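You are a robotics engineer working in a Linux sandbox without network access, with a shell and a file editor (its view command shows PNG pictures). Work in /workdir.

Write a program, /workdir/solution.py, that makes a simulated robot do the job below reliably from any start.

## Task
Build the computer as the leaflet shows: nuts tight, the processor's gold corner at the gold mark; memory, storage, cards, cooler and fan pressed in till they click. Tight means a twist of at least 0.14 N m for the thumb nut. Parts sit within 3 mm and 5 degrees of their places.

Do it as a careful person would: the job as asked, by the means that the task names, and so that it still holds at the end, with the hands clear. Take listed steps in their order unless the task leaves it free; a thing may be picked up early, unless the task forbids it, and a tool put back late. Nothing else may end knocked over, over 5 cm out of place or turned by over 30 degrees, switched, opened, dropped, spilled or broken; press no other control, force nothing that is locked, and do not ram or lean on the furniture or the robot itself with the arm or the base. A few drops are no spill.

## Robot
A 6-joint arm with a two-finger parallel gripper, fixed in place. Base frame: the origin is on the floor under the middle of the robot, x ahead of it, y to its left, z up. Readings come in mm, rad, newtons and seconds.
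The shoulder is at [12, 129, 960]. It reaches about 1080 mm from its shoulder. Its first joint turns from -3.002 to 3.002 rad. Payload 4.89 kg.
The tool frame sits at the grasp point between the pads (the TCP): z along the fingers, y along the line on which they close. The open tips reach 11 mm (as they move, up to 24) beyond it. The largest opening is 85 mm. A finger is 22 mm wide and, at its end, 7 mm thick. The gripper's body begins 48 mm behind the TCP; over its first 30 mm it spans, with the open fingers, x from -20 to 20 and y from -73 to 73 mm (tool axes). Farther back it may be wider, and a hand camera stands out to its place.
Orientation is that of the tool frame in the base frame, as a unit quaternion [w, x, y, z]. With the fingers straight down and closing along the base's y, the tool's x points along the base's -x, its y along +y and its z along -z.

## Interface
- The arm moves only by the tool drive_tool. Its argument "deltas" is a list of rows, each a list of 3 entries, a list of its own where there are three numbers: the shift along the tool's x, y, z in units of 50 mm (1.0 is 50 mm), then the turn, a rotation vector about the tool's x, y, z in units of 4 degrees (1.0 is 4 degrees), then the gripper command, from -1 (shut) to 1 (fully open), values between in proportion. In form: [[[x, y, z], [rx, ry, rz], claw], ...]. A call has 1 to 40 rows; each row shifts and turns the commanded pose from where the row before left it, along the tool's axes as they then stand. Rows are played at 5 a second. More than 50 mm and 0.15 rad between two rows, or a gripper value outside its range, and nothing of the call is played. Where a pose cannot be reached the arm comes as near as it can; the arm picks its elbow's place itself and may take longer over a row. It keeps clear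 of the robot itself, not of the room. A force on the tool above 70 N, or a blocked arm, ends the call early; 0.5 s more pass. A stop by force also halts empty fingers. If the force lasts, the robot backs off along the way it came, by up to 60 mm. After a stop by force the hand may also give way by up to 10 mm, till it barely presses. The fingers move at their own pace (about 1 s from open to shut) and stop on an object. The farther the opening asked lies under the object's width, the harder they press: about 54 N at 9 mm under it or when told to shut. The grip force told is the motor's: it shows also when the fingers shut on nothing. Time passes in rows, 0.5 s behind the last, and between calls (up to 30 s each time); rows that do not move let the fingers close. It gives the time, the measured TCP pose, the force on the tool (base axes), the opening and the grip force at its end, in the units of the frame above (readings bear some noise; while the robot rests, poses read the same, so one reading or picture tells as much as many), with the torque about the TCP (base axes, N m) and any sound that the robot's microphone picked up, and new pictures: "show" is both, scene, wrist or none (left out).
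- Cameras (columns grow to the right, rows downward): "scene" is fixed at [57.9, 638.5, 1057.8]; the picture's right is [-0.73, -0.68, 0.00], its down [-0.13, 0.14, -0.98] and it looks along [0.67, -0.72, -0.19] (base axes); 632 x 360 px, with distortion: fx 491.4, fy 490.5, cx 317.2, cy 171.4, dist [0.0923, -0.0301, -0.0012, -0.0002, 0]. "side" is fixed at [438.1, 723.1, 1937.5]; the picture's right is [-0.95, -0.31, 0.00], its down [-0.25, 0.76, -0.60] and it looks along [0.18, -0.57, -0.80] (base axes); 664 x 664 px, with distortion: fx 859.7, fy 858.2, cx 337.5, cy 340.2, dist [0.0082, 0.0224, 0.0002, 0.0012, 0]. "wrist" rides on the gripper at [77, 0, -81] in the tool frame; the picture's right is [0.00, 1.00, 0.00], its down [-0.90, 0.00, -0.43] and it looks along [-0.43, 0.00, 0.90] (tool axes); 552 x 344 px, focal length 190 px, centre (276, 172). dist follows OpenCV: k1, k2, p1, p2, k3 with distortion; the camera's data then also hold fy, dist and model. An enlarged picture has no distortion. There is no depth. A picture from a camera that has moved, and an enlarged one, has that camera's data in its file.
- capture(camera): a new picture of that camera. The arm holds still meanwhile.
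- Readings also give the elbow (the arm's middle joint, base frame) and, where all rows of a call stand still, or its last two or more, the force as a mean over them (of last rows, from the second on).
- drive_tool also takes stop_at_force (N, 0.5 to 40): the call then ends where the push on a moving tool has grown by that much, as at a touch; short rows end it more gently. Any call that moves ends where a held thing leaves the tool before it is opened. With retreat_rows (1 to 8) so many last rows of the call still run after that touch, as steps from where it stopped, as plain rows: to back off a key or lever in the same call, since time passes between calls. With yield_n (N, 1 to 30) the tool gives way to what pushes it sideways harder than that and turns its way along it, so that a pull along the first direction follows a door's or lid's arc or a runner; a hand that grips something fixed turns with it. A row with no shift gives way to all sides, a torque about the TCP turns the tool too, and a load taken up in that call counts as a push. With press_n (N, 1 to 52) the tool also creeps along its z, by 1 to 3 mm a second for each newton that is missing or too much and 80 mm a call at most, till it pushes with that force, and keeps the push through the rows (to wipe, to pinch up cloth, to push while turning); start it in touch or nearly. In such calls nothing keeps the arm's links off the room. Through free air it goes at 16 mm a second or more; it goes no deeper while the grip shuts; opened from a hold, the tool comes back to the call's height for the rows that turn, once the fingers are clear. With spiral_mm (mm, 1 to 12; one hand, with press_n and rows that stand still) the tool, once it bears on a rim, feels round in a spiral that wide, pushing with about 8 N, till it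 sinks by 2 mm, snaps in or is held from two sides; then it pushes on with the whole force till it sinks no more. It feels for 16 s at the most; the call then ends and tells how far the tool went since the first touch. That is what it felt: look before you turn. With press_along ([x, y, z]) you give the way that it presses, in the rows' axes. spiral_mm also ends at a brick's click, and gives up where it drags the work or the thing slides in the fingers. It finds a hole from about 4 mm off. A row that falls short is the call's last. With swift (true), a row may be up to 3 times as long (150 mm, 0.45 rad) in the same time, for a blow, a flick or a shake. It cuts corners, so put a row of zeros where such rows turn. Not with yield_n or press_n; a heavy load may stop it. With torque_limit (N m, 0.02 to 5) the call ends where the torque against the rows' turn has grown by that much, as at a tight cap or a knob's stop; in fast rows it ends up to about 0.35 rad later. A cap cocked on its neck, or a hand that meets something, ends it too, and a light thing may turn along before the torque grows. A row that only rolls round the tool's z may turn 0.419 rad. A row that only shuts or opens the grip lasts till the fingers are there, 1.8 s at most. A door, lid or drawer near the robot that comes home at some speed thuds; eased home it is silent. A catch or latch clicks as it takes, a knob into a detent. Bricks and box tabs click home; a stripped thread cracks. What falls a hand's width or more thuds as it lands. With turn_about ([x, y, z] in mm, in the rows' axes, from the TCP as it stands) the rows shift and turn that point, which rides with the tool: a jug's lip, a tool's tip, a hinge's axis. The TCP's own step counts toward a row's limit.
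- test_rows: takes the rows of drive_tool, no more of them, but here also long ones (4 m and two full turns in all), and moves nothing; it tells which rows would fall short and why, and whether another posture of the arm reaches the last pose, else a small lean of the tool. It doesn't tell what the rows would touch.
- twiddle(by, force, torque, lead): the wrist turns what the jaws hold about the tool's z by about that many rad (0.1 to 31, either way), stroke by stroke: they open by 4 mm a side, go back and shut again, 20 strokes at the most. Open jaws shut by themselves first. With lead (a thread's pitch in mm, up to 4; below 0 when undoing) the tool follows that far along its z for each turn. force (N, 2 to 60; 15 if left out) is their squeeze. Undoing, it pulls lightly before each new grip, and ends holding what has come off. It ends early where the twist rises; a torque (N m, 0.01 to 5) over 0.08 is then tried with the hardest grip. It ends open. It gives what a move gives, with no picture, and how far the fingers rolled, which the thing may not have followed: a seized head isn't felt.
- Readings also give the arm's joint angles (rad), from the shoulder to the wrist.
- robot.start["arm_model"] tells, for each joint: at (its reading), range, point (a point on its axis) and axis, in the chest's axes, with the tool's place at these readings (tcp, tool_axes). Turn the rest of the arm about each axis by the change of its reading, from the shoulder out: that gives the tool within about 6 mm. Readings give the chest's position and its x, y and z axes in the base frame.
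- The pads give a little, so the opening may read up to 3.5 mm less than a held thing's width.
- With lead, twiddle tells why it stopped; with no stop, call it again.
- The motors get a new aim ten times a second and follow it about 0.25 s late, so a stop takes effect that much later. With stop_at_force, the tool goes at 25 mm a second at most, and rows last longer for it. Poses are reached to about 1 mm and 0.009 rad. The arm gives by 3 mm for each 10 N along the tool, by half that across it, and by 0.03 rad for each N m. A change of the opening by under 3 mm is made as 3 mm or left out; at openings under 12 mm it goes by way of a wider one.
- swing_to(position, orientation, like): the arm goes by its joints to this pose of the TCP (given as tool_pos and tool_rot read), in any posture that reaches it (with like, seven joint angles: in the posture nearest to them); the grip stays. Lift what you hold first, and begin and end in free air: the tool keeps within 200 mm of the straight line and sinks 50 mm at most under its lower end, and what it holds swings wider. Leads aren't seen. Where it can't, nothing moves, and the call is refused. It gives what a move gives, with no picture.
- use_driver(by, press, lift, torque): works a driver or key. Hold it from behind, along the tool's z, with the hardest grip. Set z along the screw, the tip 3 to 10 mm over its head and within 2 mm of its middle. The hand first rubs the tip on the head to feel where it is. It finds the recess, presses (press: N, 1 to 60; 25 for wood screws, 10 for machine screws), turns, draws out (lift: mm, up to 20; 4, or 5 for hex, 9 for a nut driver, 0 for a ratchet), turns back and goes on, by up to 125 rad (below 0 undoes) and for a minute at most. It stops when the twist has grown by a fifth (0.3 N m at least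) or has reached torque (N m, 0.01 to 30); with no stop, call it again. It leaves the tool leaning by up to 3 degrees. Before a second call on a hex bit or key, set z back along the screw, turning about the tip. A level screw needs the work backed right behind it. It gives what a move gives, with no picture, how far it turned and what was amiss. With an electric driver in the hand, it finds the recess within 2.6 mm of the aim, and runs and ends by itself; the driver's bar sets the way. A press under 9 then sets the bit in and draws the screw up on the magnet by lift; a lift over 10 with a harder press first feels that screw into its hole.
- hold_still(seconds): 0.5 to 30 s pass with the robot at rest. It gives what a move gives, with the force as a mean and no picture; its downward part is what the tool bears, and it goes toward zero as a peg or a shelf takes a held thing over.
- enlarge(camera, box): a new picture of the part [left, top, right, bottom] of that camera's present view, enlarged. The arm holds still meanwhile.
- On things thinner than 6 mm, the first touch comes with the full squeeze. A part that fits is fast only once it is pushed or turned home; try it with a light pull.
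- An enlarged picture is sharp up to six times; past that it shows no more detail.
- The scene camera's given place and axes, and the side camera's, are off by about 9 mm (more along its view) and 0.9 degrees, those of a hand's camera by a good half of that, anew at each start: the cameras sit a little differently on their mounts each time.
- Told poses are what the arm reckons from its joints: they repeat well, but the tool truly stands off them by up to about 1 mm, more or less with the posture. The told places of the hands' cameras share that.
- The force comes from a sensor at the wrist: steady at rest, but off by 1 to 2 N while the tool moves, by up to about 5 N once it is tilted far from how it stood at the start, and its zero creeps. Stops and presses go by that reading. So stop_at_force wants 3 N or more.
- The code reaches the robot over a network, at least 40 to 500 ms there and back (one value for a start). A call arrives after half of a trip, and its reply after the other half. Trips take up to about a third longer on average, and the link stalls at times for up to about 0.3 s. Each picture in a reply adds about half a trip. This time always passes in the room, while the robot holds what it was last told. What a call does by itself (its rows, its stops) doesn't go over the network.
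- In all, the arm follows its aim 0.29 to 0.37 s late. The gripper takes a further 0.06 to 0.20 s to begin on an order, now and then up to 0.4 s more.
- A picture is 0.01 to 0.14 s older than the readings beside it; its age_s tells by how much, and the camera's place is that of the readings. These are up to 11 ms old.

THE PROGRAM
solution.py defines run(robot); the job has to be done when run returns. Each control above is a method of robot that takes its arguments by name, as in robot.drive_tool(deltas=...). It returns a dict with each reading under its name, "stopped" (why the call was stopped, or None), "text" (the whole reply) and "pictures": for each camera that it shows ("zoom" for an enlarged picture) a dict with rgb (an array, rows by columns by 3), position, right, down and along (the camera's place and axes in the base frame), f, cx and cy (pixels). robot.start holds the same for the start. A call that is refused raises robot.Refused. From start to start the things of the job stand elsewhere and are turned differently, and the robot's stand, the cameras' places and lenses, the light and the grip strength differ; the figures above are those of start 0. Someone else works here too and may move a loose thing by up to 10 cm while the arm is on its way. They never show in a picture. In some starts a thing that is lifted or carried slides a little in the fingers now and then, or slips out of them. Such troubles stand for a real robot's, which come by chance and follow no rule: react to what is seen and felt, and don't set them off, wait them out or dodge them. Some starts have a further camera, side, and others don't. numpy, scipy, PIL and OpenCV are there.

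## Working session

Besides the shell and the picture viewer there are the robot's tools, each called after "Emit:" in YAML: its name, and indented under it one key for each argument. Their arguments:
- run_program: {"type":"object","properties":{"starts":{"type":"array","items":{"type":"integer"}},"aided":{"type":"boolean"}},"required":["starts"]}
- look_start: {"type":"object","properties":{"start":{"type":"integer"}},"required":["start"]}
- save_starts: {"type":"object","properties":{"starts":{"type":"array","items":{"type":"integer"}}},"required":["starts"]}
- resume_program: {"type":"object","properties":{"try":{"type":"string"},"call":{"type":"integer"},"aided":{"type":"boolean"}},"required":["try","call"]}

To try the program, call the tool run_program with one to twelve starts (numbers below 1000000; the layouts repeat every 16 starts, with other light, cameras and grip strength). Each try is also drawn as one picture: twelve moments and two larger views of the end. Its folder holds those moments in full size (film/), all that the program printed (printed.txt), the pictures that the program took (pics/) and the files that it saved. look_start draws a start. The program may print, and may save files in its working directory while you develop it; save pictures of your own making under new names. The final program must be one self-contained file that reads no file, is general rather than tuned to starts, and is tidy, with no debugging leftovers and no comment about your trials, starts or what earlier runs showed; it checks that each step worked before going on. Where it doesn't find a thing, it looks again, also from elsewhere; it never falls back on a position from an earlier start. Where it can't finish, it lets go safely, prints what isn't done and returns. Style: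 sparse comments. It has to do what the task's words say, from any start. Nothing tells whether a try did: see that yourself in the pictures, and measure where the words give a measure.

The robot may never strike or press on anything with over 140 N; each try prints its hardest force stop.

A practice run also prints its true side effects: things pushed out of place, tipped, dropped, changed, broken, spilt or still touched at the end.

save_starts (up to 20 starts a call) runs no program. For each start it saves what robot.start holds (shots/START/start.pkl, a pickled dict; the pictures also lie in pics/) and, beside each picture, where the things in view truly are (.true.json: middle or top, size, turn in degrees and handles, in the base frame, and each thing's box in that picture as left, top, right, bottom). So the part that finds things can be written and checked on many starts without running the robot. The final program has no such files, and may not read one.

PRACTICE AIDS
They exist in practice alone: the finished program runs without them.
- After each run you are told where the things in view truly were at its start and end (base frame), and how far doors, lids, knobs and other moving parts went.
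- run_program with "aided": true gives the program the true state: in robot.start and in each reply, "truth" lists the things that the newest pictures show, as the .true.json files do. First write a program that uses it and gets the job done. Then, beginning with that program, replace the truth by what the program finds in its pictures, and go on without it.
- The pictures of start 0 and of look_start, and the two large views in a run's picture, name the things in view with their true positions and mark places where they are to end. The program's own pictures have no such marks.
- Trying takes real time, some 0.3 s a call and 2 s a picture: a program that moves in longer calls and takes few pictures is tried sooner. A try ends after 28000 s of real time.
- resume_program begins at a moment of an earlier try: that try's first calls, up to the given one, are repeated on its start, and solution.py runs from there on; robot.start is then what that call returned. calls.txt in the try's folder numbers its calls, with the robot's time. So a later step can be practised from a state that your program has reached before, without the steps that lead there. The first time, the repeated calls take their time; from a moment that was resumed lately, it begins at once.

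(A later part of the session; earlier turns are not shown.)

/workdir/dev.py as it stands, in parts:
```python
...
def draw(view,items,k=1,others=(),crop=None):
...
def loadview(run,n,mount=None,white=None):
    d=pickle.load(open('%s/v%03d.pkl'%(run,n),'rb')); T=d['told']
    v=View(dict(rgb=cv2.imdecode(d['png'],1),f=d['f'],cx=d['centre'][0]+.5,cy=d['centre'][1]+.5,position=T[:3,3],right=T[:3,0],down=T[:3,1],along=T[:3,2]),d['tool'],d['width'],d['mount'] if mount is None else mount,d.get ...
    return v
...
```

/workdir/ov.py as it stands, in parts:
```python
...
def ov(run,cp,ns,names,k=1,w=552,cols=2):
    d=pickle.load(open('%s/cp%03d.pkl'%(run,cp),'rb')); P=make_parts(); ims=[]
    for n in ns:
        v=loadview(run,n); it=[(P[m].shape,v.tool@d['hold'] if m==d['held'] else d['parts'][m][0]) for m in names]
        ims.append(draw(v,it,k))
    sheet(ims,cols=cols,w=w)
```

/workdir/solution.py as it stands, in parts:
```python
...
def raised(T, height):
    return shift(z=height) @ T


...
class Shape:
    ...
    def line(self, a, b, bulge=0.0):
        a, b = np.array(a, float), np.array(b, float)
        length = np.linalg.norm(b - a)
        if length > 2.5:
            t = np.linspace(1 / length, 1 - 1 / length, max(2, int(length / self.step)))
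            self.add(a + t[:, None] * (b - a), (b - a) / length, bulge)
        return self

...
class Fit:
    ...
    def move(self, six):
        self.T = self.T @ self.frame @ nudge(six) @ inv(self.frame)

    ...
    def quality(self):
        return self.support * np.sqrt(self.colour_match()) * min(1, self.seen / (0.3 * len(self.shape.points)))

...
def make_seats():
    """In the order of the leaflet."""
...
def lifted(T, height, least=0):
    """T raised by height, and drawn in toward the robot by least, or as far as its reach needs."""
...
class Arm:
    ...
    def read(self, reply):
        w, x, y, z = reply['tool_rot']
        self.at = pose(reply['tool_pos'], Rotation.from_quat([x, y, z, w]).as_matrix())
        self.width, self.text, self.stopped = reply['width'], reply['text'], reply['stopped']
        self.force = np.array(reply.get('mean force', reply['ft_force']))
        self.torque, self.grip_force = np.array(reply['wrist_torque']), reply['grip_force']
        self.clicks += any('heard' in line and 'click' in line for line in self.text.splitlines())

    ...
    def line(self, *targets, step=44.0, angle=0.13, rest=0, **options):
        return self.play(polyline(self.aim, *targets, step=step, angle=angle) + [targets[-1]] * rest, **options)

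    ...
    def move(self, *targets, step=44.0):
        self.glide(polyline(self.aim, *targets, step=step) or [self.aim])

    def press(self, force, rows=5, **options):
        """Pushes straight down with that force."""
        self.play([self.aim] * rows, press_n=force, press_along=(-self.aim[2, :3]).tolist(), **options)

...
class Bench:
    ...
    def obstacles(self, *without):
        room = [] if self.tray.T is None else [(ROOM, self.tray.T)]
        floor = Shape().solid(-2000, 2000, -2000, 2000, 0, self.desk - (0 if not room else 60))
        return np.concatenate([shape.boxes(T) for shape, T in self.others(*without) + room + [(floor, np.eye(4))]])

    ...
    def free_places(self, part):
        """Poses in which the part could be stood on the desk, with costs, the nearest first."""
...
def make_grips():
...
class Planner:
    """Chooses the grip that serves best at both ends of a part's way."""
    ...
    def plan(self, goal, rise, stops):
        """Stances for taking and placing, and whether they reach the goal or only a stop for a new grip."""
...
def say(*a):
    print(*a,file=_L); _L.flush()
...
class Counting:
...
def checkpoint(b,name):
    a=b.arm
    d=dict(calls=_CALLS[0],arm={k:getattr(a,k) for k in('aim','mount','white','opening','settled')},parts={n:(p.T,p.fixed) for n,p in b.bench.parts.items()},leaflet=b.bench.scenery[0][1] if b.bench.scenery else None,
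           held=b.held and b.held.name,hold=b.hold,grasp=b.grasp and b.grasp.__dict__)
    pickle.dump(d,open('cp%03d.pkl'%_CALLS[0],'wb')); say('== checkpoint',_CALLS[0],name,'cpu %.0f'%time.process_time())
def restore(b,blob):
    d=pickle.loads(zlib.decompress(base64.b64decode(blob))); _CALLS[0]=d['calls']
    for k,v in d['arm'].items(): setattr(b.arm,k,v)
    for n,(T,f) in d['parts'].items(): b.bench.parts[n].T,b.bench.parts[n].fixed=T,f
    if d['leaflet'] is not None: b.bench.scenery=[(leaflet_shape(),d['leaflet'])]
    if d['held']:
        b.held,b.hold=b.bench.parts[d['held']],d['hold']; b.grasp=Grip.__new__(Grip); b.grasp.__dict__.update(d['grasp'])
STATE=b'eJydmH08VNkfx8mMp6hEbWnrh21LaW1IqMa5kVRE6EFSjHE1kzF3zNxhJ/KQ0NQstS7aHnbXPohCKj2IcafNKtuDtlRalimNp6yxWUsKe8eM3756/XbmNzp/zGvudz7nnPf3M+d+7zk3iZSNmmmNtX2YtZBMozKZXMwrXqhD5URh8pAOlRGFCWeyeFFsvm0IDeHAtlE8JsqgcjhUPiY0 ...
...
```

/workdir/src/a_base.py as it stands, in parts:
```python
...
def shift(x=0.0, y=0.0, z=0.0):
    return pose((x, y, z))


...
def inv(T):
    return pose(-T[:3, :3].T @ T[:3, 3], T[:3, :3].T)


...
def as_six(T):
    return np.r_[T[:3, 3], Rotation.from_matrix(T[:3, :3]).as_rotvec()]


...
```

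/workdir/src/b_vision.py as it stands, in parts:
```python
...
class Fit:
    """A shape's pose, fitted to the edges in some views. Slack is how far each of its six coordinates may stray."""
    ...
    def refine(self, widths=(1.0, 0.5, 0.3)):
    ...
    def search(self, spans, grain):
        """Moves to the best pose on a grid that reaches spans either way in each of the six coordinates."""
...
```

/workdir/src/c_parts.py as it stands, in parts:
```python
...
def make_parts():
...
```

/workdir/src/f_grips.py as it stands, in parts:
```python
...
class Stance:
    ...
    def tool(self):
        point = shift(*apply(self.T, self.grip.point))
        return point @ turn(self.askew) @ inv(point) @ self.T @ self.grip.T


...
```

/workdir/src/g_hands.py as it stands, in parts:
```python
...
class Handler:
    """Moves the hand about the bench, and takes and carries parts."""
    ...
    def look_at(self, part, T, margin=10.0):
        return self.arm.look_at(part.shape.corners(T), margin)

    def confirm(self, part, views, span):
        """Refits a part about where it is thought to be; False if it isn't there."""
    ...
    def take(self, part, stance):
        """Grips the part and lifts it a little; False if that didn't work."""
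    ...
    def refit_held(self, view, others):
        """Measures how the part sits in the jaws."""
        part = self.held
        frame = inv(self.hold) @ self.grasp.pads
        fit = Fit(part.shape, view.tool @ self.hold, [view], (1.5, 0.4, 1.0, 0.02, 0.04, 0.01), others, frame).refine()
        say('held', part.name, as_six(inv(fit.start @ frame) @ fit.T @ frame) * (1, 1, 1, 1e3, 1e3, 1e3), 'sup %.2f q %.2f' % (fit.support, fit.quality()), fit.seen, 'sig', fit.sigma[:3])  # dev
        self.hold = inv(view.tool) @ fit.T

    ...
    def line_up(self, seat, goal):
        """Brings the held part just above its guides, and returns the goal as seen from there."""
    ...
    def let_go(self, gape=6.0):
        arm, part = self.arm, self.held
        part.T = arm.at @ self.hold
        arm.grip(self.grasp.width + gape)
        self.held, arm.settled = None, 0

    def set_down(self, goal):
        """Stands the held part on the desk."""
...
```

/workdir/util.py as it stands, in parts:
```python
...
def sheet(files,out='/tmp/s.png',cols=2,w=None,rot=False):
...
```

```bash
cd /workdir && cat src/g_hands.py src/z_dev.py && cat exp/e4.py exp/e5.py mk.sh show.sh ov.py dev.py
```

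```text
# ---------------------------------------------------------------- moving, looking, taking

class Handler:
    """Moves the hand about the bench, and takes and carries parts."""

    def __init__(self, robot):
        self.arm, self.bench = Arm(robot), Bench()
        self.held, self.hold, self.grasp = None, None, None

    def body(self, T):
        boxes = robot_boxes(T, self.arm.opening if self.held is None else self.grasp.width)
        return boxes if self.held is None else np.concatenate([boxes, self.held.shape.boxes(T @ self.hold)])

    def lowest(self, T):
        boxes = self.body(T)
        return (boxes[:, 0, 2] - np.abs(boxes[:, 1:4, 2] * boxes[:, 4]).sum(1)).min()

    def route(self, goal):
        """Up, across above all loose things, and down to the goal."""
        start, obstacles = self.arm.aim, self.bench.obstacles(self.held)
        best, most = None, -np.inf
        for height, pull in ((125, 0), (165, 0), (165, 70), (220, 40), (220, 140), (300, 220)):
            tops = [lifted(T, max(0, self.bench.desk + height - self.lowest(T))) for T in (start, goal)]
            ends = [None if T is None else lifted(T, 0, pull) for T in tops]
            if any(T is None for T in ends):
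                continue
            cruise = sweep(*ends)
            path = polyline(start, tops[0], ends[0]) + cruise + polyline(ends[1], tops[1], goal)
            if all(posture(T) is not None for T in path):
                room = [clearance(self.body(T), obstacles) for T in [start] + path]
                allowed = [min(20, room[0] + gap(T, start)[0] / 12, room[-1] + gap(T, goal)[0] / 12) - 3 for T in path]
                worst = min(np.subtract(room[1:], allowed).min(), min(map(self.lowest, cruise)) - self.bench.desk - 105)
                if worst > most:
                    best, most = path, worst
                if worst >= 0:
                    break
        say('route', height, pull, round(most, 1))  # dev
        if most < -8:
            raise Failed('found no free way')
        return best

    def travel(self, goal):
        self.arm.glide(self.route(goal))

    def find_tray(self):
        bench, arm = self.bench, self.arm
        for way in np.radians((-10, -45, 25, -80, 60)):
            self.travel(turn(Z, way) @ shift(480, 0, 1150) @ hand(0, 25 * DEG))
            overview = arm.look()
            fit = bench.find(bench.tray, [arm.look(2, (u, 135)) for u in (150, 276, 402)])
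            if fit is not None and fit.quality() > 0.5:
                bench.tray.T = fit.T
                return overview
        raise Failed('found no tray')

    def calibrate(self):
        """Views of the tray from several sides give the camera's true place on the hand."""
        bench, arm = self.bench, self.arm
        middle, views = apply(bench.tray.T, (50, -10, 0)), []
        for spin, lean in ((140, 20), (70, 20), (0, 0), (-90, 20)):
            rotation = turn(Z, bearing(middle)) @ turn(Y, -lean * DEG) @ hand(spin * DEG)
            self.travel(lifted(shift(*middle) @ rotation @ shift(z=-190), 0))
            views.append(arm.look(1.3))
        return views

    def scan(self):
        """Pictures of the whole desk."""
        tray, views = self.bench.tray.T, []
        stations = [lifted(shift(*apply(tray, (x, -150, 320))) @ hand(yaw_of(tray) + 90 * DEG, 3 * DEG), 0)
                    for x in (-350, -100, 150, 400)]
        if gap(self.arm.aim, stations[-1])[0] < gap(self.arm.aim, stations[0])[0]:
            stations.reverse()
        for station in stations:
            self.travel(station)
            views += [self.arm.look(2.1, (276, v)) for v in (82, 180)]
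        return views

    def survey(self):
        bench, arm = self.bench, self.arm
        overview = self.find_tray()
        bench.find_leaflet([overview])
        close, views = self.calibrate(), self.scan()
        white = np.median([view.rgb[::4, ::4] for view in views], axis=(0, 1, 2))
        arm.white[:] = white / white.mean()
        fit = calibrate(Fit(bench.tray.shape, bench.tray.T, close + views, (20, 20, 5, 0.002, 0.002, 0.05)), arm.mount)
        say('tray', as_six(fit.T), 'support', fit.support, 'mount', as_six(arm.mount))  # dev
        if fit.support < 0.6:
            raise Failed('could not measure the tray')
        bench.tray.T = fit.T
        bench.find_leaflet([overview] + views)
        bench.find_rack(views)
        bench.find_loose(views)

    def look_at(self, part, T, margin=10.0):
        return self.arm.look_at(part.shape.corners(T), margin)

    def confirm(self, part, views, span):
        """Refits a part about where it is thought to be; False if it isn't there."""
        level = inv(pose(rotation=part.T[:3, :3]))
        turning = 0.05 if part.fold else 1e-6
        lean = 0.02 if part.name in RACK_PLACES else 1e-6
        fit = Fit(part.shape, part.T, views, (span, span, 1, lean, 1e-6, turning), self.bench.others(part), level)
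        fit.search((span, span, 0, 0, 0, turning if part.fold else 0), span / 5).refine()
        say('confirm', part.name, as_six(inv(part.T @ level) @ fit.T @ level), 'q %.2f' % fit.quality(), fit.seen)  # dev
        if fit.quality() > 0.5:
            part.T = fit.T
        return fit.quality() > 0.5

    def review(self, views):
        """Checks the loose parts that these views show, and looks for those that are gone."""
        for part in self.bench.loose():
            if part.T is not None and part is not self.held:
                shown = max(len(view.outline(part.shape, part.T, self.bench.others(part))[0]) for view in views)
                if shown > 0.3 * len(part.shape.points) and not self.confirm(part, views, 4):
                    part.T = None
        self.bench.find_loose(views)

    def look_around(self, point):
        """Looks again at all that lies near the point, and over the whole desk if something is missing."""
        above = shift(*point[:2], self.bench.desk) @ hand(bearing(point), -10 * DEG) @ shift(z=-250)
        self.travel(lifted(above, 0))
        self.review([self.arm.look_at(np.array([(*point[:2], self.bench.desk)]), 170)])
        if any(part.T is None for part in self.bench.loose()):
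            self.review(self.scan())

    def approach(self, part, stance):
        """Comes up to the grip with a look from afar and one from near by; False if the part has gone."""
        arm = self.arm
        part.T, arm.opening = stance.T, stance.opening
        self.travel(lifted(stance.tool() @ shift(z=-95), 0))
        for back, span in ((30, 5), (0, 2)):
            if not self.confirm(part, [self.look_at(part, part.T)], span):
                return False
            stance.T = part.T
            if not arm.line(stance.tool() @ shift(z=-back), step=5, rest=1, stop_at_force=5):
                return False
        return True

    def take(self, part, stance):
        """Grips the part and lifts it a little; False if that didn't work."""
        arm, grip = self.arm, stance.grip
        if self.approach(part, stance):
            arm.grip(0)
            if abs(arm.width - grip.width + 1) < 4 + 25 * np.linalg.norm(stance.askew):
                hold = inv(arm.at) @ stance.tool() @ inv(grip.T)
                hold[1, 3] = inv(grip.T)[1, 3]
                self.held, self.hold, self.grasp = part, hold, grip
                arm.settled = 0
                arm.move(raised(arm.aim, 20), step=10)
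                return True
            arm.grip(stance.opening)
        arm.move(lifted(arm.aim @ shift(z=-40), 0))
        self.look_around(part.T[:3, 3])
        return False

    def refit_held(self, view, others):
        """Measures how the part sits in the jaws."""
        part = self.held
        frame = inv(self.hold) @ self.grasp.pads
        fit = Fit(part.shape, view.tool @ self.hold, [view], (1.5, 0.4, 1.0, 0.02, 0.04, 0.01), others, frame).refine()
        say('held', part.name, as_six(inv(fit.start @ frame) @ fit.T @ frame) * (1, 1, 1, 1e3, 1e3, 1e3), 'sup %.2f q %.2f' % (fit.support, fit.quality()), fit.seen, 'sig', fit.sigma[:3])  # dev
        self.hold = inv(view.tool) @ fit.T

    def refit_base(self, base, T, view, goal):
        others = self.bench.others(base, self.held) + [(self.held.shape, view.tool @ self.hold)]
        frame = shift(*apply(inv(T), goal[:3, 3]))
        fit = Fit(base.shape, T, [view], (1.5, 1.5, 0.7, 0.002, 0.002, 0.005), others, frame).refine()
        say('base', base.name, as_six(inv(T @ frame) @ fit.T @ frame) * (1, 1, 1, 1e3, 1e3, 1e3), 'sup %.2f' % fit.support, fit.seen, 'sig', fit.sigma[:3])  # dev
        return fit.T

    def line_up(self, seat, goal):
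        """Brings the held part just above its guides, and returns the goal as seen from there."""
        arm, part, base = self.arm, self.held, self.bench.parts[seat.base]
        where, relative = base.T, inv(base.T) @ goal
        self.travel(lifted(raised(goal, seat.depth + 25) @ inv(self.hold), 0))
        for _ in range(2):
            around = np.r_[part.shape.corners(goal), part.shape.corners(arm.at @ self.hold)]
            view = arm.look_at(around, 22)
            self.refit_held(view, self.bench.others(part))
            where = self.refit_base(base, where, view, goal)
            goal = where @ relative
            arm.move(raised(goal, seat.depth + 5) @ inv(self.hold))
        return goal

    def let_go(self, gape=6.0):
        arm, part = self.arm, self.held
        part.T = arm.at @ self.hold
        arm.grip(self.grasp.width + gape)
        self.held, arm.settled = None, 0

    def set_down(self, goal):
        """Stands the held part on the desk."""
        arm = self.arm
        self.travel(lifted(raised(goal, 25) @ inv(self.hold), 0))
        self.refit_held(self.look_at(self.held, arm.at @ self.hold), self.bench.others(self.held))
        arm.move(raised(goal, 10) @ inv(self.hold))
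        arm.line(raised(goal, -5) @ inv(self.hold), step=3, rest=1, stop_at_force=4)
        part = self.held
        self.let_go(10)
        part.T = flat(*part.T[:2, 3], goal[2, 3], yaw_of(part.T @ inv(goal))) @ pose(rotation=goal[:3, :3])
        arm.move(arm.aim @ shift(z=-40))


import pickle, time, base64, zlib
_L=open('log.txt','w'); _N=[0]; _T0=time.time(); _CALLS=[0]
np.set_printoptions(precision=2,suppress=True,linewidth=200)
def say(*a):
    print(*a,file=_L); _L.flush()
def log(kind,*a):
    if kind=='play':
        arm,part,opt=a; e=arm.at[:3,3]-part[-1][:3,3]; r=part[-1][:3,:3]@as_six(inv(part[-1])@arm.at)[3:]
        extra=[l for l in arm.text.split('\n') if l.split(':')[0] not in('time','tool_pos','tool_rot','ft_force','mean force','wrist_torque','width','grip_force','joint angles','elbow','chest position','chest axes','stops so far',"joints allow a turn about the tool's z of")]
        opt={k:v for k,v in opt.items() if k!='press_along'}
        say('  #%d %s n%d at %s e %s %s F %s M %s w %.1f g %.0f %s %s'%(_CALLS[0],arm.text.split('\n')[0][6:],len(part)-1,arm.at[:3,3].round(1),e.round(1),(r*1000).round().astype(int),arm.force.round(1),arm.torque,arm.width,arm.grip_force,opt or '',' | '.join(extra).replace("the force on the tool changed by as much as was asked; the commanded pose now lies on the row's line, as far along as the tool got",'touch')))
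    elif kind=='look':
        arm,v=a; v.n=_CALLS[0]
        ok,buf=cv2.imencode('.png',v.rgb)
        pickle.dump(dict(png=buf,f=v.f,centre=v.centre,told=v.told,tool=v.tool,width=v.width,mount=v.mount.copy(),white=v.white.copy()),open('v%03d.pkl'%v.n,'wb'))
        say('  view',v.n,'f %.0f'%v.f)
    else: say(kind,*a)
class Counting:
    def __init__(self,robot): self._r=robot
    def __getattr__(self,k):
        v=getattr(self._r,k)
        if k in('start','Refused'): return v
        def call(**kw):
            _CALLS[0]+=1
            return v(**kw)
        return call
def checkpoint(b,name):
    a=b.arm
    d=dict(calls=_CALLS[0],arm={k:getattr(a,k) for k in('aim','mount','white','opening','settled')},parts={n:(p.T,p.fixed) for n,p in b.bench.parts.items()},leaflet=b.bench.scenery[0][1] if b.bench.scenery else None,
           held=b.held and b.held.name,hold=b.hold,grasp=b.grasp and b.grasp.__dict__)
    pickle.dump(d,open('cp%03d.pkl'%_CALLS[0],'wb')); say('== checkpoint',_CALLS[0],name,'cpu %.0f'%time.process_time())
def restore(b,blob):
    d=pickle.loads(zlib.decompress(base64.b64decode(blob))); _CALLS[0]=d['calls']
    for k,v in d['arm'].items(): setattr(b.arm,k,v)
    for n,(T,f) in d['parts'].items(): b.bench.parts[n].T,b.bench.parts[n].fixed=T,f
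    if d['leaflet'] is not None: b.bench.scenery=[(leaflet_shape(),d['leaflet'])]
    if d['held']:
        b.held,b.hold=b.bench.parts[d['held']],d['hold']; b.grasp=Grip.__new__(Grip); b.grasp.__dict__.update(d['grasp'])
def put(b,seat,part,push=10):
    arm=b.arm; goal=b.bench.parts[seat.base].T@seat.T
    for k in range(4):
        start,end,direct=Planner(part,make_grips()[part.kind],b.bench.obstacles(part)).plan(goal,seat.depth+12,b.bench.free_places(part))
        if not b.take(part,start): continue
        checkpoint(b,'taken '+part.name)
        if direct: break
        b.set_down(end.T); checkpoint(b,'set down')
    goal=b.line_up(seat,end.T)
    checkpoint(b,'lined up '+part.name)
    arm.line(raised(goal,-3)@inv(b.hold),step=4,rest=1,stop_at_force=5)
    d=as_six(inv(goal)@arm.at@b.hold); say('ENDED',d*(1,1,1,1e3,1e3,1e3))
    if d[2]>2:
        arm.press(push,spiral_mm=3)
        d=as_six(inv(goal)@arm.at@b.hold); say('SPIRAL',d*(1,1,1,1e3,1e3,1e3))
    checkpoint(b,'down '+part.name)
    return goal
def leave(b,part):
    b.let_go(); b.arm.move(lifted(b.arm.aim,40)); b.confirm(part,[b.look_at(part,part.T)],2)
    part.fixed=True; checkpoint(b,'left '+part.name)
def run(robot):
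    b=Handler(Counting(robot)); restore(b,STATE)
    P=b.bench.parts
    for n in('tray','rack','spacer 1','spacer 2','spacer 3','spacer 4'): P[n].fixed=True
    for seat in make_seats()[4:5]:
        put(b,seat,P[seat.name]); leave(b,P[seat.name])
    seat=make_seats()[5]; put(b,seat,P[seat.name]); checkpoint(b,'nut on')
def run(robot):
    b=Handler(Counting(robot)); restore(b,STATE); arm=b.arm; P=b.bench.parts
    seat=make_seats()[4]; part=P['mainboard']
    arm.line(raised(arm.aim,60),step=15)
    goal=b.line_up(seat,P['tray'].T@seat.T)
    checkpoint(b,'lined up '+part.name)
    arm.line(raised(goal,-3)@inv(b.hold),step=4,rest=1,stop_at_force=5)
    d=as_six(inv(goal)@arm.at@b.hold); say('ENDED',d*(1,1,1,1e3,1e3,1e3))
    b.refit_held(b.look_at(part,arm.at@b.hold),b.bench.others(part))
    d=as_six(inv(goal)@arm.at@b.hold); say('ENDED',d*(1,1,1,1e3,1e3,1e3))
    checkpoint(b,'down')
#!/bin/bash
# mk.sh exp.py [checkpoint.pkl] : dev build = src + dev layer + experiment (overrides run); STATE holds the checkpoint
cat src/[a-z]_*.py > solution.py
if [ -n "$2" ]; then python3 -c "import zlib,base64;print('STATE=%r'%base64.b64encode(zlib.compress(open('$2','rb').read())))" >> solution.py; else echo "STATE=None" >> solution.py; fi
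cat $1 >> solution.py; python3 -m py_compile solution.py
#!/bin/bash
# show.sh [run] : compact log
r=${1:-$(ls -d runs/* | tail -1)}
grep -v "^  view\|cand\|^route" $r/log.txt | sed 's/np.float64//g; s/array//g; s/  */ /g; s/\[ /[/g; s/stop_at_force/saf/' | cut -c1-${W:-200}
from dev import *
def ov(run,cp,ns,names,k=1,w=552,cols=2):
    d=pickle.load(open('%s/cp%03d.pkl'%(run,cp),'rb')); P=make_parts(); ims=[]
    for n in ns:
        v=loadview(run,n); it=[(P[m].shape,v.tool@d['hold'] if m==d['held'] else d['parts'][m][0]) for m in names]
        ims.append(draw(v,it,k))
    sheet(ims,cols=cols,w=w)
import pickle, glob, sys, os, time, json
from PIL import Image, ImageDraw
from util import sheet
def log(*a): pass
def say(*a): pass
for f in sorted(glob.glob('/workdir/src/[a-y]_*.py')): exec(compile(open(f).read(),f,'exec'))
np.set_printoptions(precision=2,suppress=True,linewidth=160)
def loadmos(f,mount):
    p=pickle.load(open(f,'rb')); return View(p,pose(p['p'],p['R']),85,mount,np.ones(3))
def draw(view,items,k=1,others=(),crop=None):
    im=cv2.resize(view.rgb,None,fx=k,fy=k,interpolation=cv2.INTER_CUBIC); allp=[]
    for i,(s,T) in enumerate(items):
        pts,_=view.outline(s,T,list(others)+[it for j,it in enumerate(items) if j!=i])
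        uv=(view.project(apply(T,pts))+0.5)*k-0.5; allp.append(uv)
        for u in uv: cv2.circle(im,tuple(np.round(u*16).astype(int)),12,[(255,0,255),(0,255,255),(255,255,0)][i%3],-1,cv2.LINE_AA,4)
    if crop is not None and len(np.vstack(allp)):
        a=np.vstack(allp); lo=np.maximum(a.min(0)-crop,0).astype(int); hi=(a.max(0)+crop).astype(int); im=im[lo[1]:hi[1],lo[0]:hi[0]]
    return im
def rectify(view,T,x0,x1,y0,y1,s,step=10):
    xs=x0+(np.arange(int((x1-x0)*s))+.5)/s; ys=y1-(np.arange(int((y1-y0)*s))+.5)/s
    Xg,Yg=np.meshgrid(xs,ys); uv=view.project(apply(T,np.stack([Xg,Yg,0*Xg],-1))).astype(np.float32)
    im=Image.fromarray(cv2.remap(view.rgb,uv,None,cv2.INTER_CUBIC)); d=ImageDraw.Draw(im)
    for x in range(int(np.ceil(x0/step))*step,int(x1)+1,step):
        d.text(((x-x0)*s-6,2),str(x),fill='red')
        for y in range(int(np.ceil(y0/step))*step,int(y1)+1,step): d.rectangle([(x-x0)*s-1,(y1-y)*s-1,(x-x0)*s,(y1-y)*s],fill='red')
    for y in range(int(np.ceil(y0/step))*step,int(y1)+1,step): d.text((2,(y1-y)*s-5),str(y),fill='red')
    return np.array(im)
def tri(obs):
    A=np.zeros((3,3));b=np.zeros(3)
    for v,uv in obs:
        c=v.camera; d=unit(c[:3,:3]@np.r_[(np.array(uv)-v.centre)/v.f,1]); M=np.eye(3)-np.outer(d,d); A+=M; b+=M@c[:3,3]
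    return np.linalg.solve(A,b)
def fitdims(build,P,fits,fixed=(),widths=(1.5,1,.6,.4,.25,.2),prior=3.0):
    """build(P)->Shape; fits: list of Fit (each own pose). Optimises dims and poses."""
    P=dict(P); P0=dict(P); keys=[k for k in P if k not in fixed]
    for w in widths:
      for it in range(2):
        s=build(P); D=[]
        for k in keys:
            for e in (1e-4,-1e-4):
                s2=build({**P,k:P[k]+e})
                if len(s2.points)==len(s.points): break
            D.append(((s2.points-s.points)/e,(s2.bulge-s.bulge)/e))
        n=len(keys); N=n+6*len(fits); H=np.zeros((N,N)); g=np.zeros(N)
        for j,f in enumerate(fits):
            f.shape=s
            for v in f.views:
                eye=apply(inv(f.T),v.camera[:3,3]); side=np.cross(s.tangents,unit(s.points-eye)); side/=np.maximum(np.linalg.norm(side,axis=1),1e-6)[:,None]
                allp=s.points+s.bulge[:,None]*side
                pts,tan=v.outline(s,f.T,f.others)
                if not len(pts): continue
                from scipy.spatial import cKDTree
                idx=cKDTree(np.c_[allp,s.tangents]).query(np.c_[pts,tan])[1]
                uv,nr,sc,off,st=v.edges_near(f.T,pts,tan,3*w+.5)
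                miss=off*sc[:,None]; wt=st/(st+6)*np.exp(-.5*(miss/np.maximum(w,.7*sc)[:,None])**2); b=wt.argmax(1); r=np.arange(len(pts)); miss=miss[r,b]; wt=wt[r,b]/.25
                tc=inv(v.camera)@f.T; loc=apply(tc,pts); own=np.c_[nr,-(nr*loc[:,:2]).sum(1)/loc[:,2]]@tc[:3,:3]
                J=np.zeros((len(pts),N))
                for i,(dp,db) in enumerate(D): J[:,i]=((dp[idx]+db[idx,None]*side[idx])*own).sum(1)
                J[:,n+6*j:n+6*j+6]=np.c_[own,np.cross(pts,own)]
                H+=J.T@(J*wt[:,None]); g+=J.T@(miss*wt)
            sl=slice(n+6*j,n+6*j+6); H[sl,sl]+=np.diag(f.slack**-2); g[sl]-=as_six(inv(f.start)@f.T)/f.slack**2
        H[:n,:n]+=np.eye(n)/prior**2; g[:n]-=np.array([P[k]-P0[k] for k in keys])/prior**2
        d=np.linalg.solve(H,g)
        for i,k in enumerate(keys): P[k]+=d[i]
        for j,f in enumerate(fits): f.T=f.T@nudge(d[n+6*j:n+6*j+6])
    sg=np.sqrt(np.diag(np.linalg.inv(H)))
    print(' '.join('%s=%.2f%s'%(k,P[k],'?' if sg[i]>.3 else '') for i,k in enumerate(keys)))
    for f in fits: f.shape=build(P)
    return P
def B(P,n): return [P[n+k] for k in('x0','x1','y0','y1')]
def mk(**kw):
    P={}
    for n,v in kw.items():
        if np.isscalar(v): P[n]=float(v)
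        else:
            for k,x in zip(('x0','x1','y0','y1','z1','z0'),v): P[n+k]=float(x)
    return P
def last(): return sorted(glob.glob('/workdir/runs/*'))[-1]
def loadview(run,n,mount=None,white=None):
    d=pickle.load(open('%s/v%03d.pkl'%(run,n),'rb')); T=d['told']
    v=View(dict(rgb=cv2.imdecode(d['png'],1),f=d['f'],cx=d['centre'][0]+.5,cy=d['centre'][1]+.5,position=T[:3,3],right=T[:3,0],down=T[:3,1],along=T[:3,2]),d['tool'],d['width'],d['mount'] if mount is None else mount,d.get('white',np.ones(3)) if white is None else white); v.n=n
    return v
def truth(s):
    return json.load(open('/workdir/shots/%d/pics/000_side.true.json'%(s%16)))['things']
```

```bash
cd /workdir && ./show.sh runs/014_start10 && ls runs/014_start10 && python3 - <<'E'
from ov import *
ov('runs/014_start10',132,[127,129,132],['mainboard','tray'],k=2,w=900,cols=2)
E
```

```text
 #125 219.0 n5 at [873.2 205. 856.2] e [0.2 -0.2 -0.2] [-2 1 0] F [-0.8 0.1 -3.2] M [-0.23 -0.22 -0.03] w 23.9 g 60 
 #126 224.9 n26 at [725.7 91.3 835.6] e [-0.1 0.7 -1.1] [2 0 -3] F [-0.2 0. -3.3] M [0.23 -0.05 -0.03] w 23.9 g 60 
held mainboard [-1.64 -0.78 0.83 0.89 10.77 6.26] sup 0.67 q 0.61 1882 sig [0.1 0.08 0.18]
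base tray [-0.29 -0.07 -0.13 -0.08 0.19 0.11] sup 0.90 10 sig [1.36 1.12 0.62]
 #128 226.3 n2 at [723.7 92.3 817.4] e [-0.2 0.7 -0. ] [-5 -1 0] F [-0.1 0.2 -3.6] M [0.22 -0.02 -0.01] w 23.9 g 59 
held mainboard [-0.2 -0.17 0.09 0.82 -1.83 -0.59] sup 0.67 q 0.65 1883 sig [0.1 0.08 0.18]
base tray [-0.12 -0.01 -0.02 0.06 0.02 1.65] sup 0.51 111 sig [0.39 0.26 0.51]
 #130 227.8 n2 at [723.8 92.3 817.4] e [0.3 0.4 -0.1] [2 -3 -3] F [-0.3 0.8 -3.5] M [0.13 -0.05 -0.02] w 23.9 g 60 
== checkpoint 130 lined up mainboard cpu 1
 #131 229.0 n7 at [722.9 92. 813.7] e [-0.6 0.1 17.2] [-2 -1 -3] F [-0.8 0.7 -3.5] M [0.19 -0.11 -0.02] w 23.9 g 60 {'saf': 5} stopped in row 3: touch
ENDED [-0.01 -0.82 14.44 0.8 -2.24 -2.86]
held mainboard [-0.18 0.15 0. -1.49 3.01 -3.01] sup 0.68 q 0.66 1876 sig [0.1 0.07 0.17]
ENDED [-0.18 -0.41 14.3 -2.2 -0.78 0.17]
== checkpoint 132 down cpu 1
calls.txt
cp130.pkl
cp132.pkl
film
film.png
log.txt
pics
printed.txt
solution.py
v127.pkl
v129.pkl
v132.pkl
```

View /tmp/s.png

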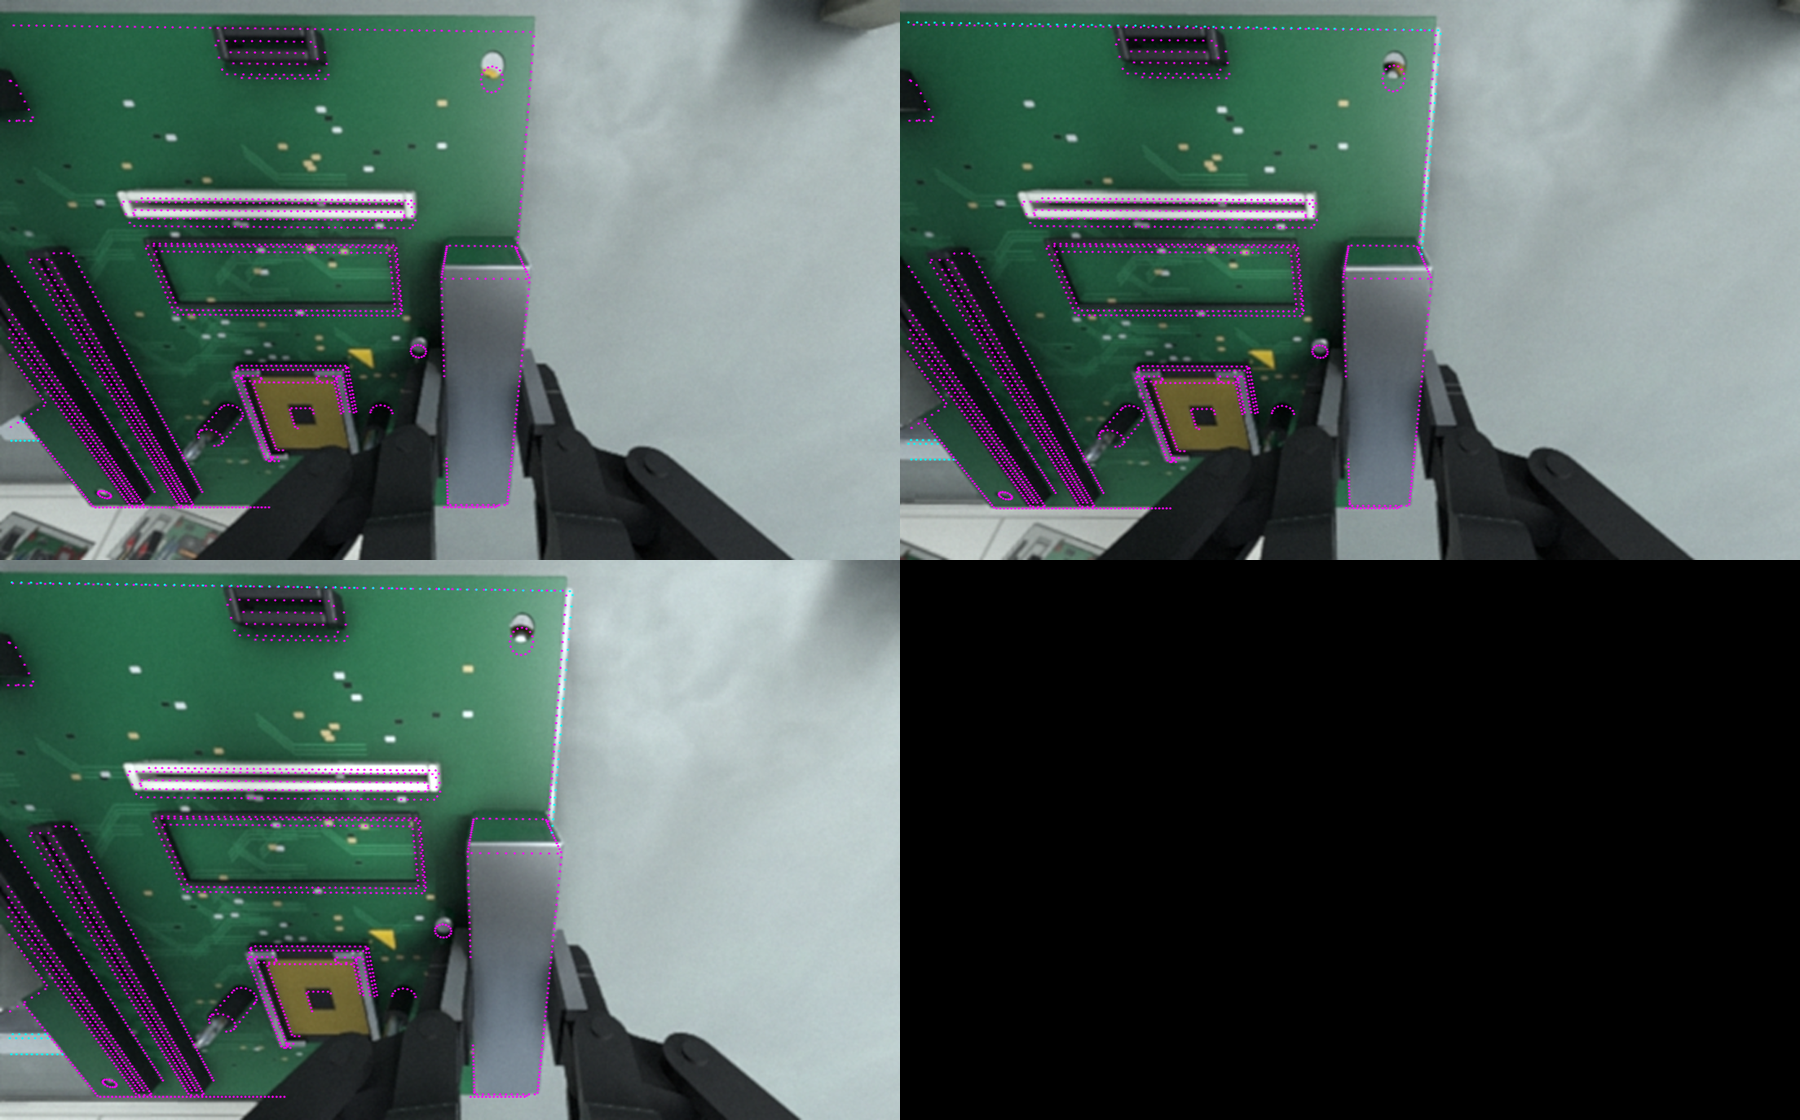

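```bash
cd /workdir && python3 - <<'E'
from ov import *
run='runs/014_start10'
d=pickle.load(open(run+'/cp132.pkl','rb')); d0=pickle.load(open('runs/011_start10/cp124.pkl','rb')) if os.path.exists('runs/011_start10/cp124.pkl') else None
print(sorted(glob.glob('runs/011_start10/cp*')))
P=make_parts(); ims=[]
pads=d['grasp']['pads']
print('grip T inv',as_six(inv(d['grasp']['T'])))
for n in (127,129,132):
    v=loadview(run,n); hold=inv(d['grasp']['T'])
    frame=inv(hold)@pads
    t=time.time()
    f=Fit(P['mainboard'].shape,v.tool@hold,[v],(5,1,3,.03,.1,.02),[],frame)
    f.search((8,0,5,0,.12,0),1.5).refine((1.5,1,.5,.3))
    print(n,as_six(inv(f.start@frame)@f.T@frame)*(1,1,1,1e3,1e3,1e3),f.support,f.seen,time.time()-t)
    goal=d['parts']['tray'][0]@shift(z=14)
    print('   vs goal',as_six(inv(goal)@f.T)*(1,1,1,1e3,1e3,1e3))
    ims.append(draw(v,[(P['mainboard'].shape,f.T)],2))
sheet(ims[2:],cols=1,w=1100)
E
```

```text
['runs/011_start10/cp111.pkl', 'runs/011_start10/cp117.pkl', 'runs/011_start10/cp124.pkl']
grip T inv [  4.   -97.2   34.34   2.22  -2.22  -0.  ]
127 [ 1.31 -0.44  0.25  2.9  -1.18  1.84] 0.8477710122259088 1887 0.2045750617980957
   vs goal [-0.26 -1.72 36.36 -4.02  4.04 -3.19]
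129 [ 1.06 -0.59  0.26  3.38 -1.84  2.34] 0.8419712659312634 1883 0.2161116600036621
   vs goal [-0.86 -2.16 18.72  8.67 -2.4   6.3 ]
132 [ 0.8  -0.45  0.47  3.12  1.92 -0.05] 0.8459898378459498 1883 0.2035388946533203
   vs goal [-0.85 -2.82 14.43  2.9   1.83  6.7 ]
```

View /tmp/s.png

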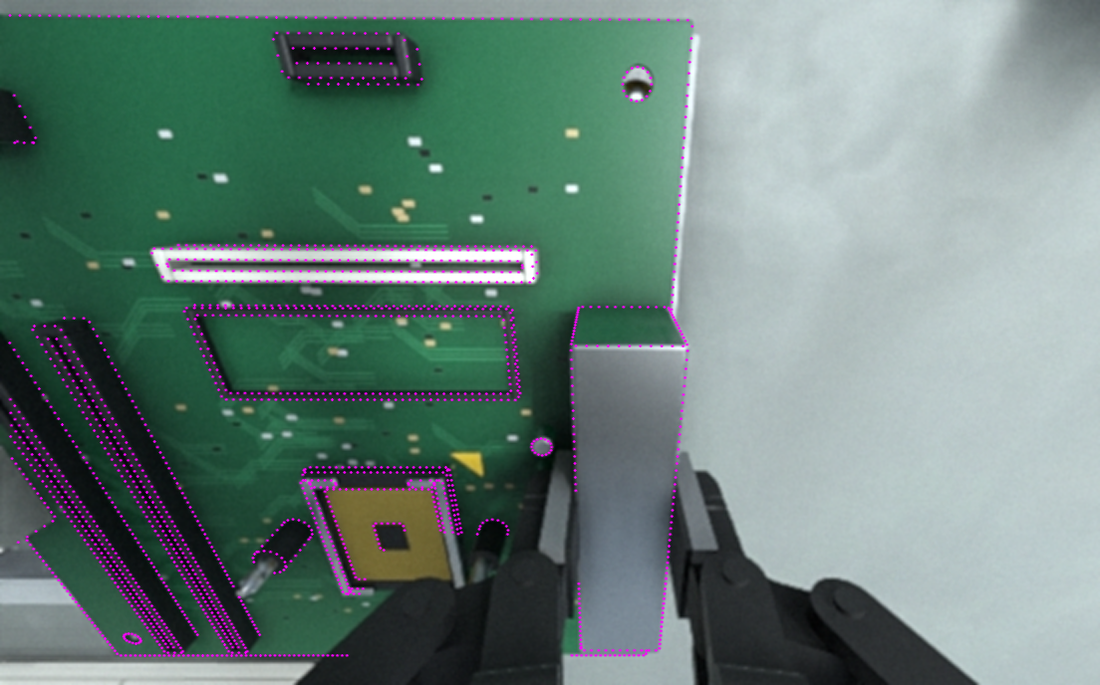

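```bash
cd /workdir && ./show.sh runs/011_start10 | tail -32; ./show.sh runs/009_start10 | grep -v "^ #" | tail -40
```

```text
 #100 173.9 n14 at [775.5 226.7 806.4] e [1. -0.1 0.5] [4 2 -1] F [-0.8 0.4 0.3] M [-0.06 -0.11 -0.01] w 32.3 g 0 {'saf': 5} 
confirm mainboard [2.69 0.66 0.04 -0. -0. 0.07] q 0.06 2015
 #102 175.3 n2 at [775.1 226.8 846.2] e [0.6 0. 0.3] [4 2 -1] F [-0.4 0.7 0. ] M [-0.11 -0.06 -0.02] w 32.3 g 0 
 #103 177.6 n7 at [798.7 342. 986. ] e [-0.6 0.9 -0.6] [-3 -1 -3] F [-0.9 0.2 0.4] M [-0.04 -0.14 0.03] w 32.3 g 0 
confirm mainboard [3.09 0.91 0.38 0. -0. 0.06] q 0.09 2567
found mainboard (([839.84, 284.83, 740.36, -0. , -0. , 1.77]), (0.73))
PLAN mainboard (((-97.2, 4, 20), -90, 0), 0) 4.9 False 4
 #105 183.4 n7 at [855.5 188.4 870.1] e [0.4 -0.3 0.4] [-4 -4 0] F [-0.5 0.1 0.1] M [-0.02 -0.07 -0.02] w 32.3 g 0 
confirm mainboard [-0.68 0.2 1.1 -0. -0. 0. ] q 0.80 2493
 #107 187.3 n14 at [855.2 188.8 806.1] e [0.7 -0.2 0.3] [-4 -2 -1] F [-0.6 0. 0.5] M [0. -0.09 -0.02] w 32.3 g 0 {'saf': 5} 
confirm mainboard [0.01 -0.05 0.2 -0. -0. 0. ] q 0.82 2013
 #109 189.8 n7 at [855.5 188.9 776.2] e [1. -0. 0.2] [-4 -2 -1] F [-0.5 0.8 0.2] M [-0.11 -0.08 0. ] w 32.3 g 0 {'saf': 5} 
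 #110 191.4 n2 at [855.5 188.9 776.2] e [1. -0. 0.2] [-4 -4 -1] F [-0.8 0.4 0.5] M [-0.08 0.47 -0.05] w 23.9 g 60 
 #111 192.8 n3 at [855.4 188.6 796.2] e [0.9 -0.3 0.2] [0 0 -1] F [-0.7 0.1 -3.6] M [-0.25 -0.15 -0.02] w 23.9 g 60 
== checkpoint 111 taken mainboard cpu 6
 #112 195.5 n10 at [872.7 205.3 799.7] e [0.2 0.2 -0.3] [-2 -2 3] F [-1.1 -0.1 -3.4] M [-0.19 -0.25 -0.02] w 23.9 g 60 
held mainboard [0.24 -0.55 -0.26 2.56 -2.31 0.3 ] sup 0.87 q 0.79 1511 sig [0.07 0.06 0.14]
 #114 196.9 n2 at [872.7 205.8 783.9] e [0.2 0.1 -0.8] [3 2 3] F [-0.6 0.2 -3.5] M [-0.24 -0.19 -0.02] w 23.9 g 60 
 #115 198.6 n6 at [873.2 205.7 776.1] e [0.7 -0. 6.4] [4 -1 3] F [-0.8 0.2 -2.4] M [-0.22 -0.23 0. ] w 23.9 g 60 {'saf': 4} stopped in row 6: touch
 #116 200.1 n2 at [873.4 205.7 776. ] e [0.9 -0. -0.2] [3 -2 3] F [-0.8 0.2 -0.2] M [-0.01 -0.11 -0.01] w 34.4 g 0 
 #117 201.2 n2 at [873. 205.7 816. ] e [0.6 -0.1 -0.2] [3 -2 3] F [-0.4 -0.1 0. ] M [0.02 -0.06 -0.02] w 34.4 g 0 
== checkpoint 117 set down cpu 6
PLAN mainboard (((-97.2, 4, 20), 90, 0), 0) 0.6 True 0
 #118 207.7 n29 at [873.2 205.5 869.6] e [0.7 0.8 -0.2] [4 1 1] F [-0.9 -0.2 0.6] M [0.02 -0.12 -0.01] w 34.4 g 0 
confirm mainboard [0.56 0.72 1.34 -0. -0. -0. ] q 0.74 2506
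 #120 211.6 n14 at [873.1 205.3 806.2] e [0.3 -0. 0.1] [4 1 3] F [-0.2 0.4 0.3] M [-0.05 -0.05 0. ] w 34.4 g 0 {'saf': 5} 
confirm mainboard [0.13 -0.15 0.2 -0. -0. 0. ] q 0.71 2307
 #122 214.1 n7 at [873.1 205.3 776.3] e [0.1 0.1 -0. ] [4 1 2] F [-0.7 0.5 0.5] M [-0.06 -0.1 -0.02] w 34.4 g 0 {'saf': 5} 
 #123 215.8 n2 at [873. 205.3 776.4] e [-0. 0.1 0.1] [-3 -7 2] F [-0.5 0.1 0.6] M [0. -0.33 0. ] w 23.9 g 59 
 #124 217.3 n4 at [873. 205.2 796.4] e [-0. -0. 0.1] [-2 1 2] F [-0.6 0.3 -3.2] M [-0.26 -0.18 -0.03] w 23.9 g 60 
== checkpoint 124 taken mainboard cpu 7
 #125 218.8 n27 at [866.7 197.2 901.8] e [140.9 106.6 65.1] [1 -1 -2521] F [-1.1 0.3 0.1] M [-0.02 -0.15 -0.03] w 0.0 g 40 stopped in row 5: the held thing left the tool; the commanded pose is now the
ENDED [0.67 0.04 25.15 -8.26 1.31 2.41]
SPIRAL [1.15 0.6 -1.45 -10.07 -0.86 2.41]
confirm spacer 1 [-1.21 0.39 0.32 -0. -0. -0. ] q 0.96 71
== checkpoint 43 left spacer 1 cpu 43
PLAN spacer 2 ((0, 0, 13), 0, 0) 0.042891634196563916 [0. 0. 0.]
confirm spacer 2 [-0.18 -0.05 -0.45 -0. -0. -0. ] q 0.97 109
confirm spacer 2 [0.46 0.14 -0.35 -0. -0. -0. ] q 0.97 109
held spacer 2 [-0.52 -0.67 0.68 -1.32 -34.56 0.24] sup 0.98 q 0.95 82 sig [0.55 0.13 0.67]
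base tray [-0.44 -0.43 0.61 0.12 -0.92 -0.33] sup 0.82 134 sig [0.23 0.19 0.38]
held spacer 2 [-0.14 -0.05 0.41 -7.46 23.55 -0.07] sup 0.98 q 0.96 82 sig [0.6 0.13 0.65]
base tray [-0.16 -0.01 -0.23 -0.01 0.27 0.7 ] sup 0.79 89 sig [0.25 0.24 0.48]
== checkpoint 56 lined up spacer 2 cpu 44
ENDED [-0.34 0.17 25.04 1.98 1.22 -2.39]
SPIRAL [1.07 -0.3 -2.17 4.43 -0.2 -2.4 ]
confirm spacer 2 [-0.27 -0.2 0.15 -0. 0. -0. ] q 0.91 71
== checkpoint 61 left spacer 2 cpu 44
PLAN spacer 3 ((0, 0, 13), 0, 0) 0.03686264676594768 [0. 0. 0.]
confirm spacer 3 [-0.22 0.06 -0.3 -0. -0. -0. ] q 0.96 109
confirm spacer 3 [-0.05 0.15 0.1 -0. -0. -0. ] q 0.96 109
held spacer 3 [-0.5 -0.53 0.81 -4.67 -1.24 0.03] sup 0.97 q 0.95 85 sig [0.57 0.12 0.68]
base tray [-0.23 -0.45 -0.14 -0.04 -0.4 1.84] sup 0.92 125 sig [0.18 0.3 0.49]
held spacer 3 [-0.45 -0.14 0.35 -5.55 0.3 0.03] sup 0.98 q 0.95 82 sig [0.58 0.12 0.67]
base tray [-0.39 -0.24 0.32 -0.16 0.05 0.83] sup 0.90 95 sig [0.18 0.33 0.48]
== checkpoint 74 lined up spacer 3 cpu 44
ENDED [-0.17 0.09 25.37 1.41 -1.39 -0.53]
SPIRAL [1.4 0.4 -1.73 5.9 -7.04 -0.52]
confirm spacer 3 [-1.08 0.11 0.33 -0. -0. -0. ] q 0.97 75
== checkpoint 79 left spacer 3 cpu 44
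PLAN spacer 4 ((0, 0, 13), 0, 0) 0.03299776768428682 [0. 0. 0.]
confirm spacer 4 [-0.07 -0.1 -0.25 -0. -0. -0. ] q 0.96 109
confirm spacer 4 [-0.01 0.3 -0.15 -0. -0. -0. ] q 0.96 109
held spacer 4 [-1.02 -0.71 0.79 -0.52 -32.81 -0.04] sup 1.00 q 0.97 82 sig [0.55 0.13 0.68]
base tray [-0.19 -0.92 0.06 -0.01 -0.03 1.52] sup 0.90 70 sig [0.12 0.43 0.64]
held spacer 4 [-0.25 -0.02 -0.06 -9.32 -5.54 -0. ] sup 0.99 q 0.96 82 sig [0.58 0.13 0.67]
base tray [0.07 0.13 0.05 -0. 0.05 -0.07] sup 0.84 49 sig [0.13 0.51 0.64]
== checkpoint 92 lined up spacer 4 cpu 45
ENDED [0.48 -0.63 26.04 1.14 0.28 -2.01]
SPIRAL [0.83 0.6 -1.36 4.18 -11.5 -2.02]
confirm spacer 4 [-0.57 0.16 0.47 -0. -0. -0. ] q 0.95 77
== checkpoint 97 left spacer 4 cpu 45
```

```bash
cd /workdir && python3 - <<'E'
import re
s=open('src/g_hands.py').read()
a=s.index('    def refit_held'); b=s.index('    def refit_base')
s=s[:a]+'''    def refit_held(self, view):
        """Measures how the part sits in the jaws: as it was taken, unless a slid pose fits better."""
        part, others = self.held, self.bench.others(self.held)
        frame, T = inv(self.hold) @ self.grasp.pads, view.tool @ self.hold
        fit = Fit(part.shape, T, [view], (1.0, 0.5, 0.5, 0.01, 0.02, 0.01), others, frame).refine()
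        slid = Fit(part.shape, T, [view], (6, 0.5, 6, 0.01, 0.2, 0.01), others, frame)
        slid.search((8, 0, 10, 0, 0.2, 0), 1.3).refine((1.5, 1, 0.5, 0.3))
        for f in (fit, slid): say('held', part.name, as_six(inv(f.start @ frame) @ f.T @ frame) * (1, 1, 1, 1e3, 1e3, 1e3), 'sup %.2f q %.2f' % (f.support, f.quality()), f.seen, 'sig', f.sigma[:3])  # dev
        if slid.support > fit.support + 0.04:
            fit = slid
        self.hold = inv(view.tool) @ fit.T

'''+s[b:]
s=s.replace("self.refit_held(view, self.bench.others(part))","self.refit_held(view)").replace("self.refit_held(self.look_at(self.held, arm.at @ self.hold), self.bench.others(self.held))","self.refit_held(self.look_at(self.held, arm.at @ self.hold))")
open('src/g_hands.py','w').write(s)
E
cat > exp/common.py <<'E'
def rel(b,goal,tag): 
    d=as_six(inv(goal)@b.arm.at@b.hold); say(tag,d*(1,1,1,1e3,1e3,1e3)); return d
def fetch(b,seat,part):
    goal=b.bench.parts[seat.base].T@seat.T
    for k in range(4):
        start,end,direct=Planner(part,make_grips()[part.kind],b.bench.obstacles(part)).plan(goal,seat.depth+12,b.bench.free_places(part))
        if not b.take(part,start): continue
        checkpoint(b,'taken '+part.name)
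        if direct: return end.T
        b.set_down(end.T); checkpoint(b,'set down')
def down(b,seat,goal,push=10,spiral=True):
    arm=b.arm; part=b.held
    goal=b.line_up(seat,goal)
    checkpoint(b,'lined up '+part.name)
    arm.line(raised(goal,-3)@inv(b.hold),step=4,rest=1,stop_at_force=5)
    d=rel(b,goal,'ENDED'); checkpoint(b,'touched')
    if d[2]>2 and spiral:
        arm.press(push,spiral_mm=3); rel(b,goal,'SPIRAL')
        checkpoint(b,'down '+part.name)
    return goal
def leave(b,part):
    b.let_go(); b.arm.move(lifted(b.arm.aim,40)); b.confirm(part,[b.look_at(part,part.T)],2)
    part.fixed=True; checkpoint(b,'left '+part.name)
def begin(robot):
    b=Handler(Counting(robot)); restore(b,STATE); return b,b.arm,b.bench.parts,{s.name:s for s in make_seats()}
E
sed -i 's#^cat \$1 >> solution.py#cat exp/common.py $1 >> solution.py#' mk.sh
cat > exp/e6.py <<'E'
def run(robot):
    b,arm,P,S=begin(robot)
    seat=S['mainboard']; goal=down(b,seat,P['tray'].T@seat.T); leave(b,P['mainboard'])
    say('board in tray',as_six(inv(P['tray'].T)@P['mainboard'].T))
    seat=S['nut 1']; goal=down(b,seat,fetch(b,seat,P['nut 1']),spiral=False)
    b.look_at(P['nut 1'],arm.at@b.hold); checkpoint(b,'nut on')
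E
./mk.sh exp/e6.py runs/014_start10/cp130.pkl
```

```text
(no output)
```

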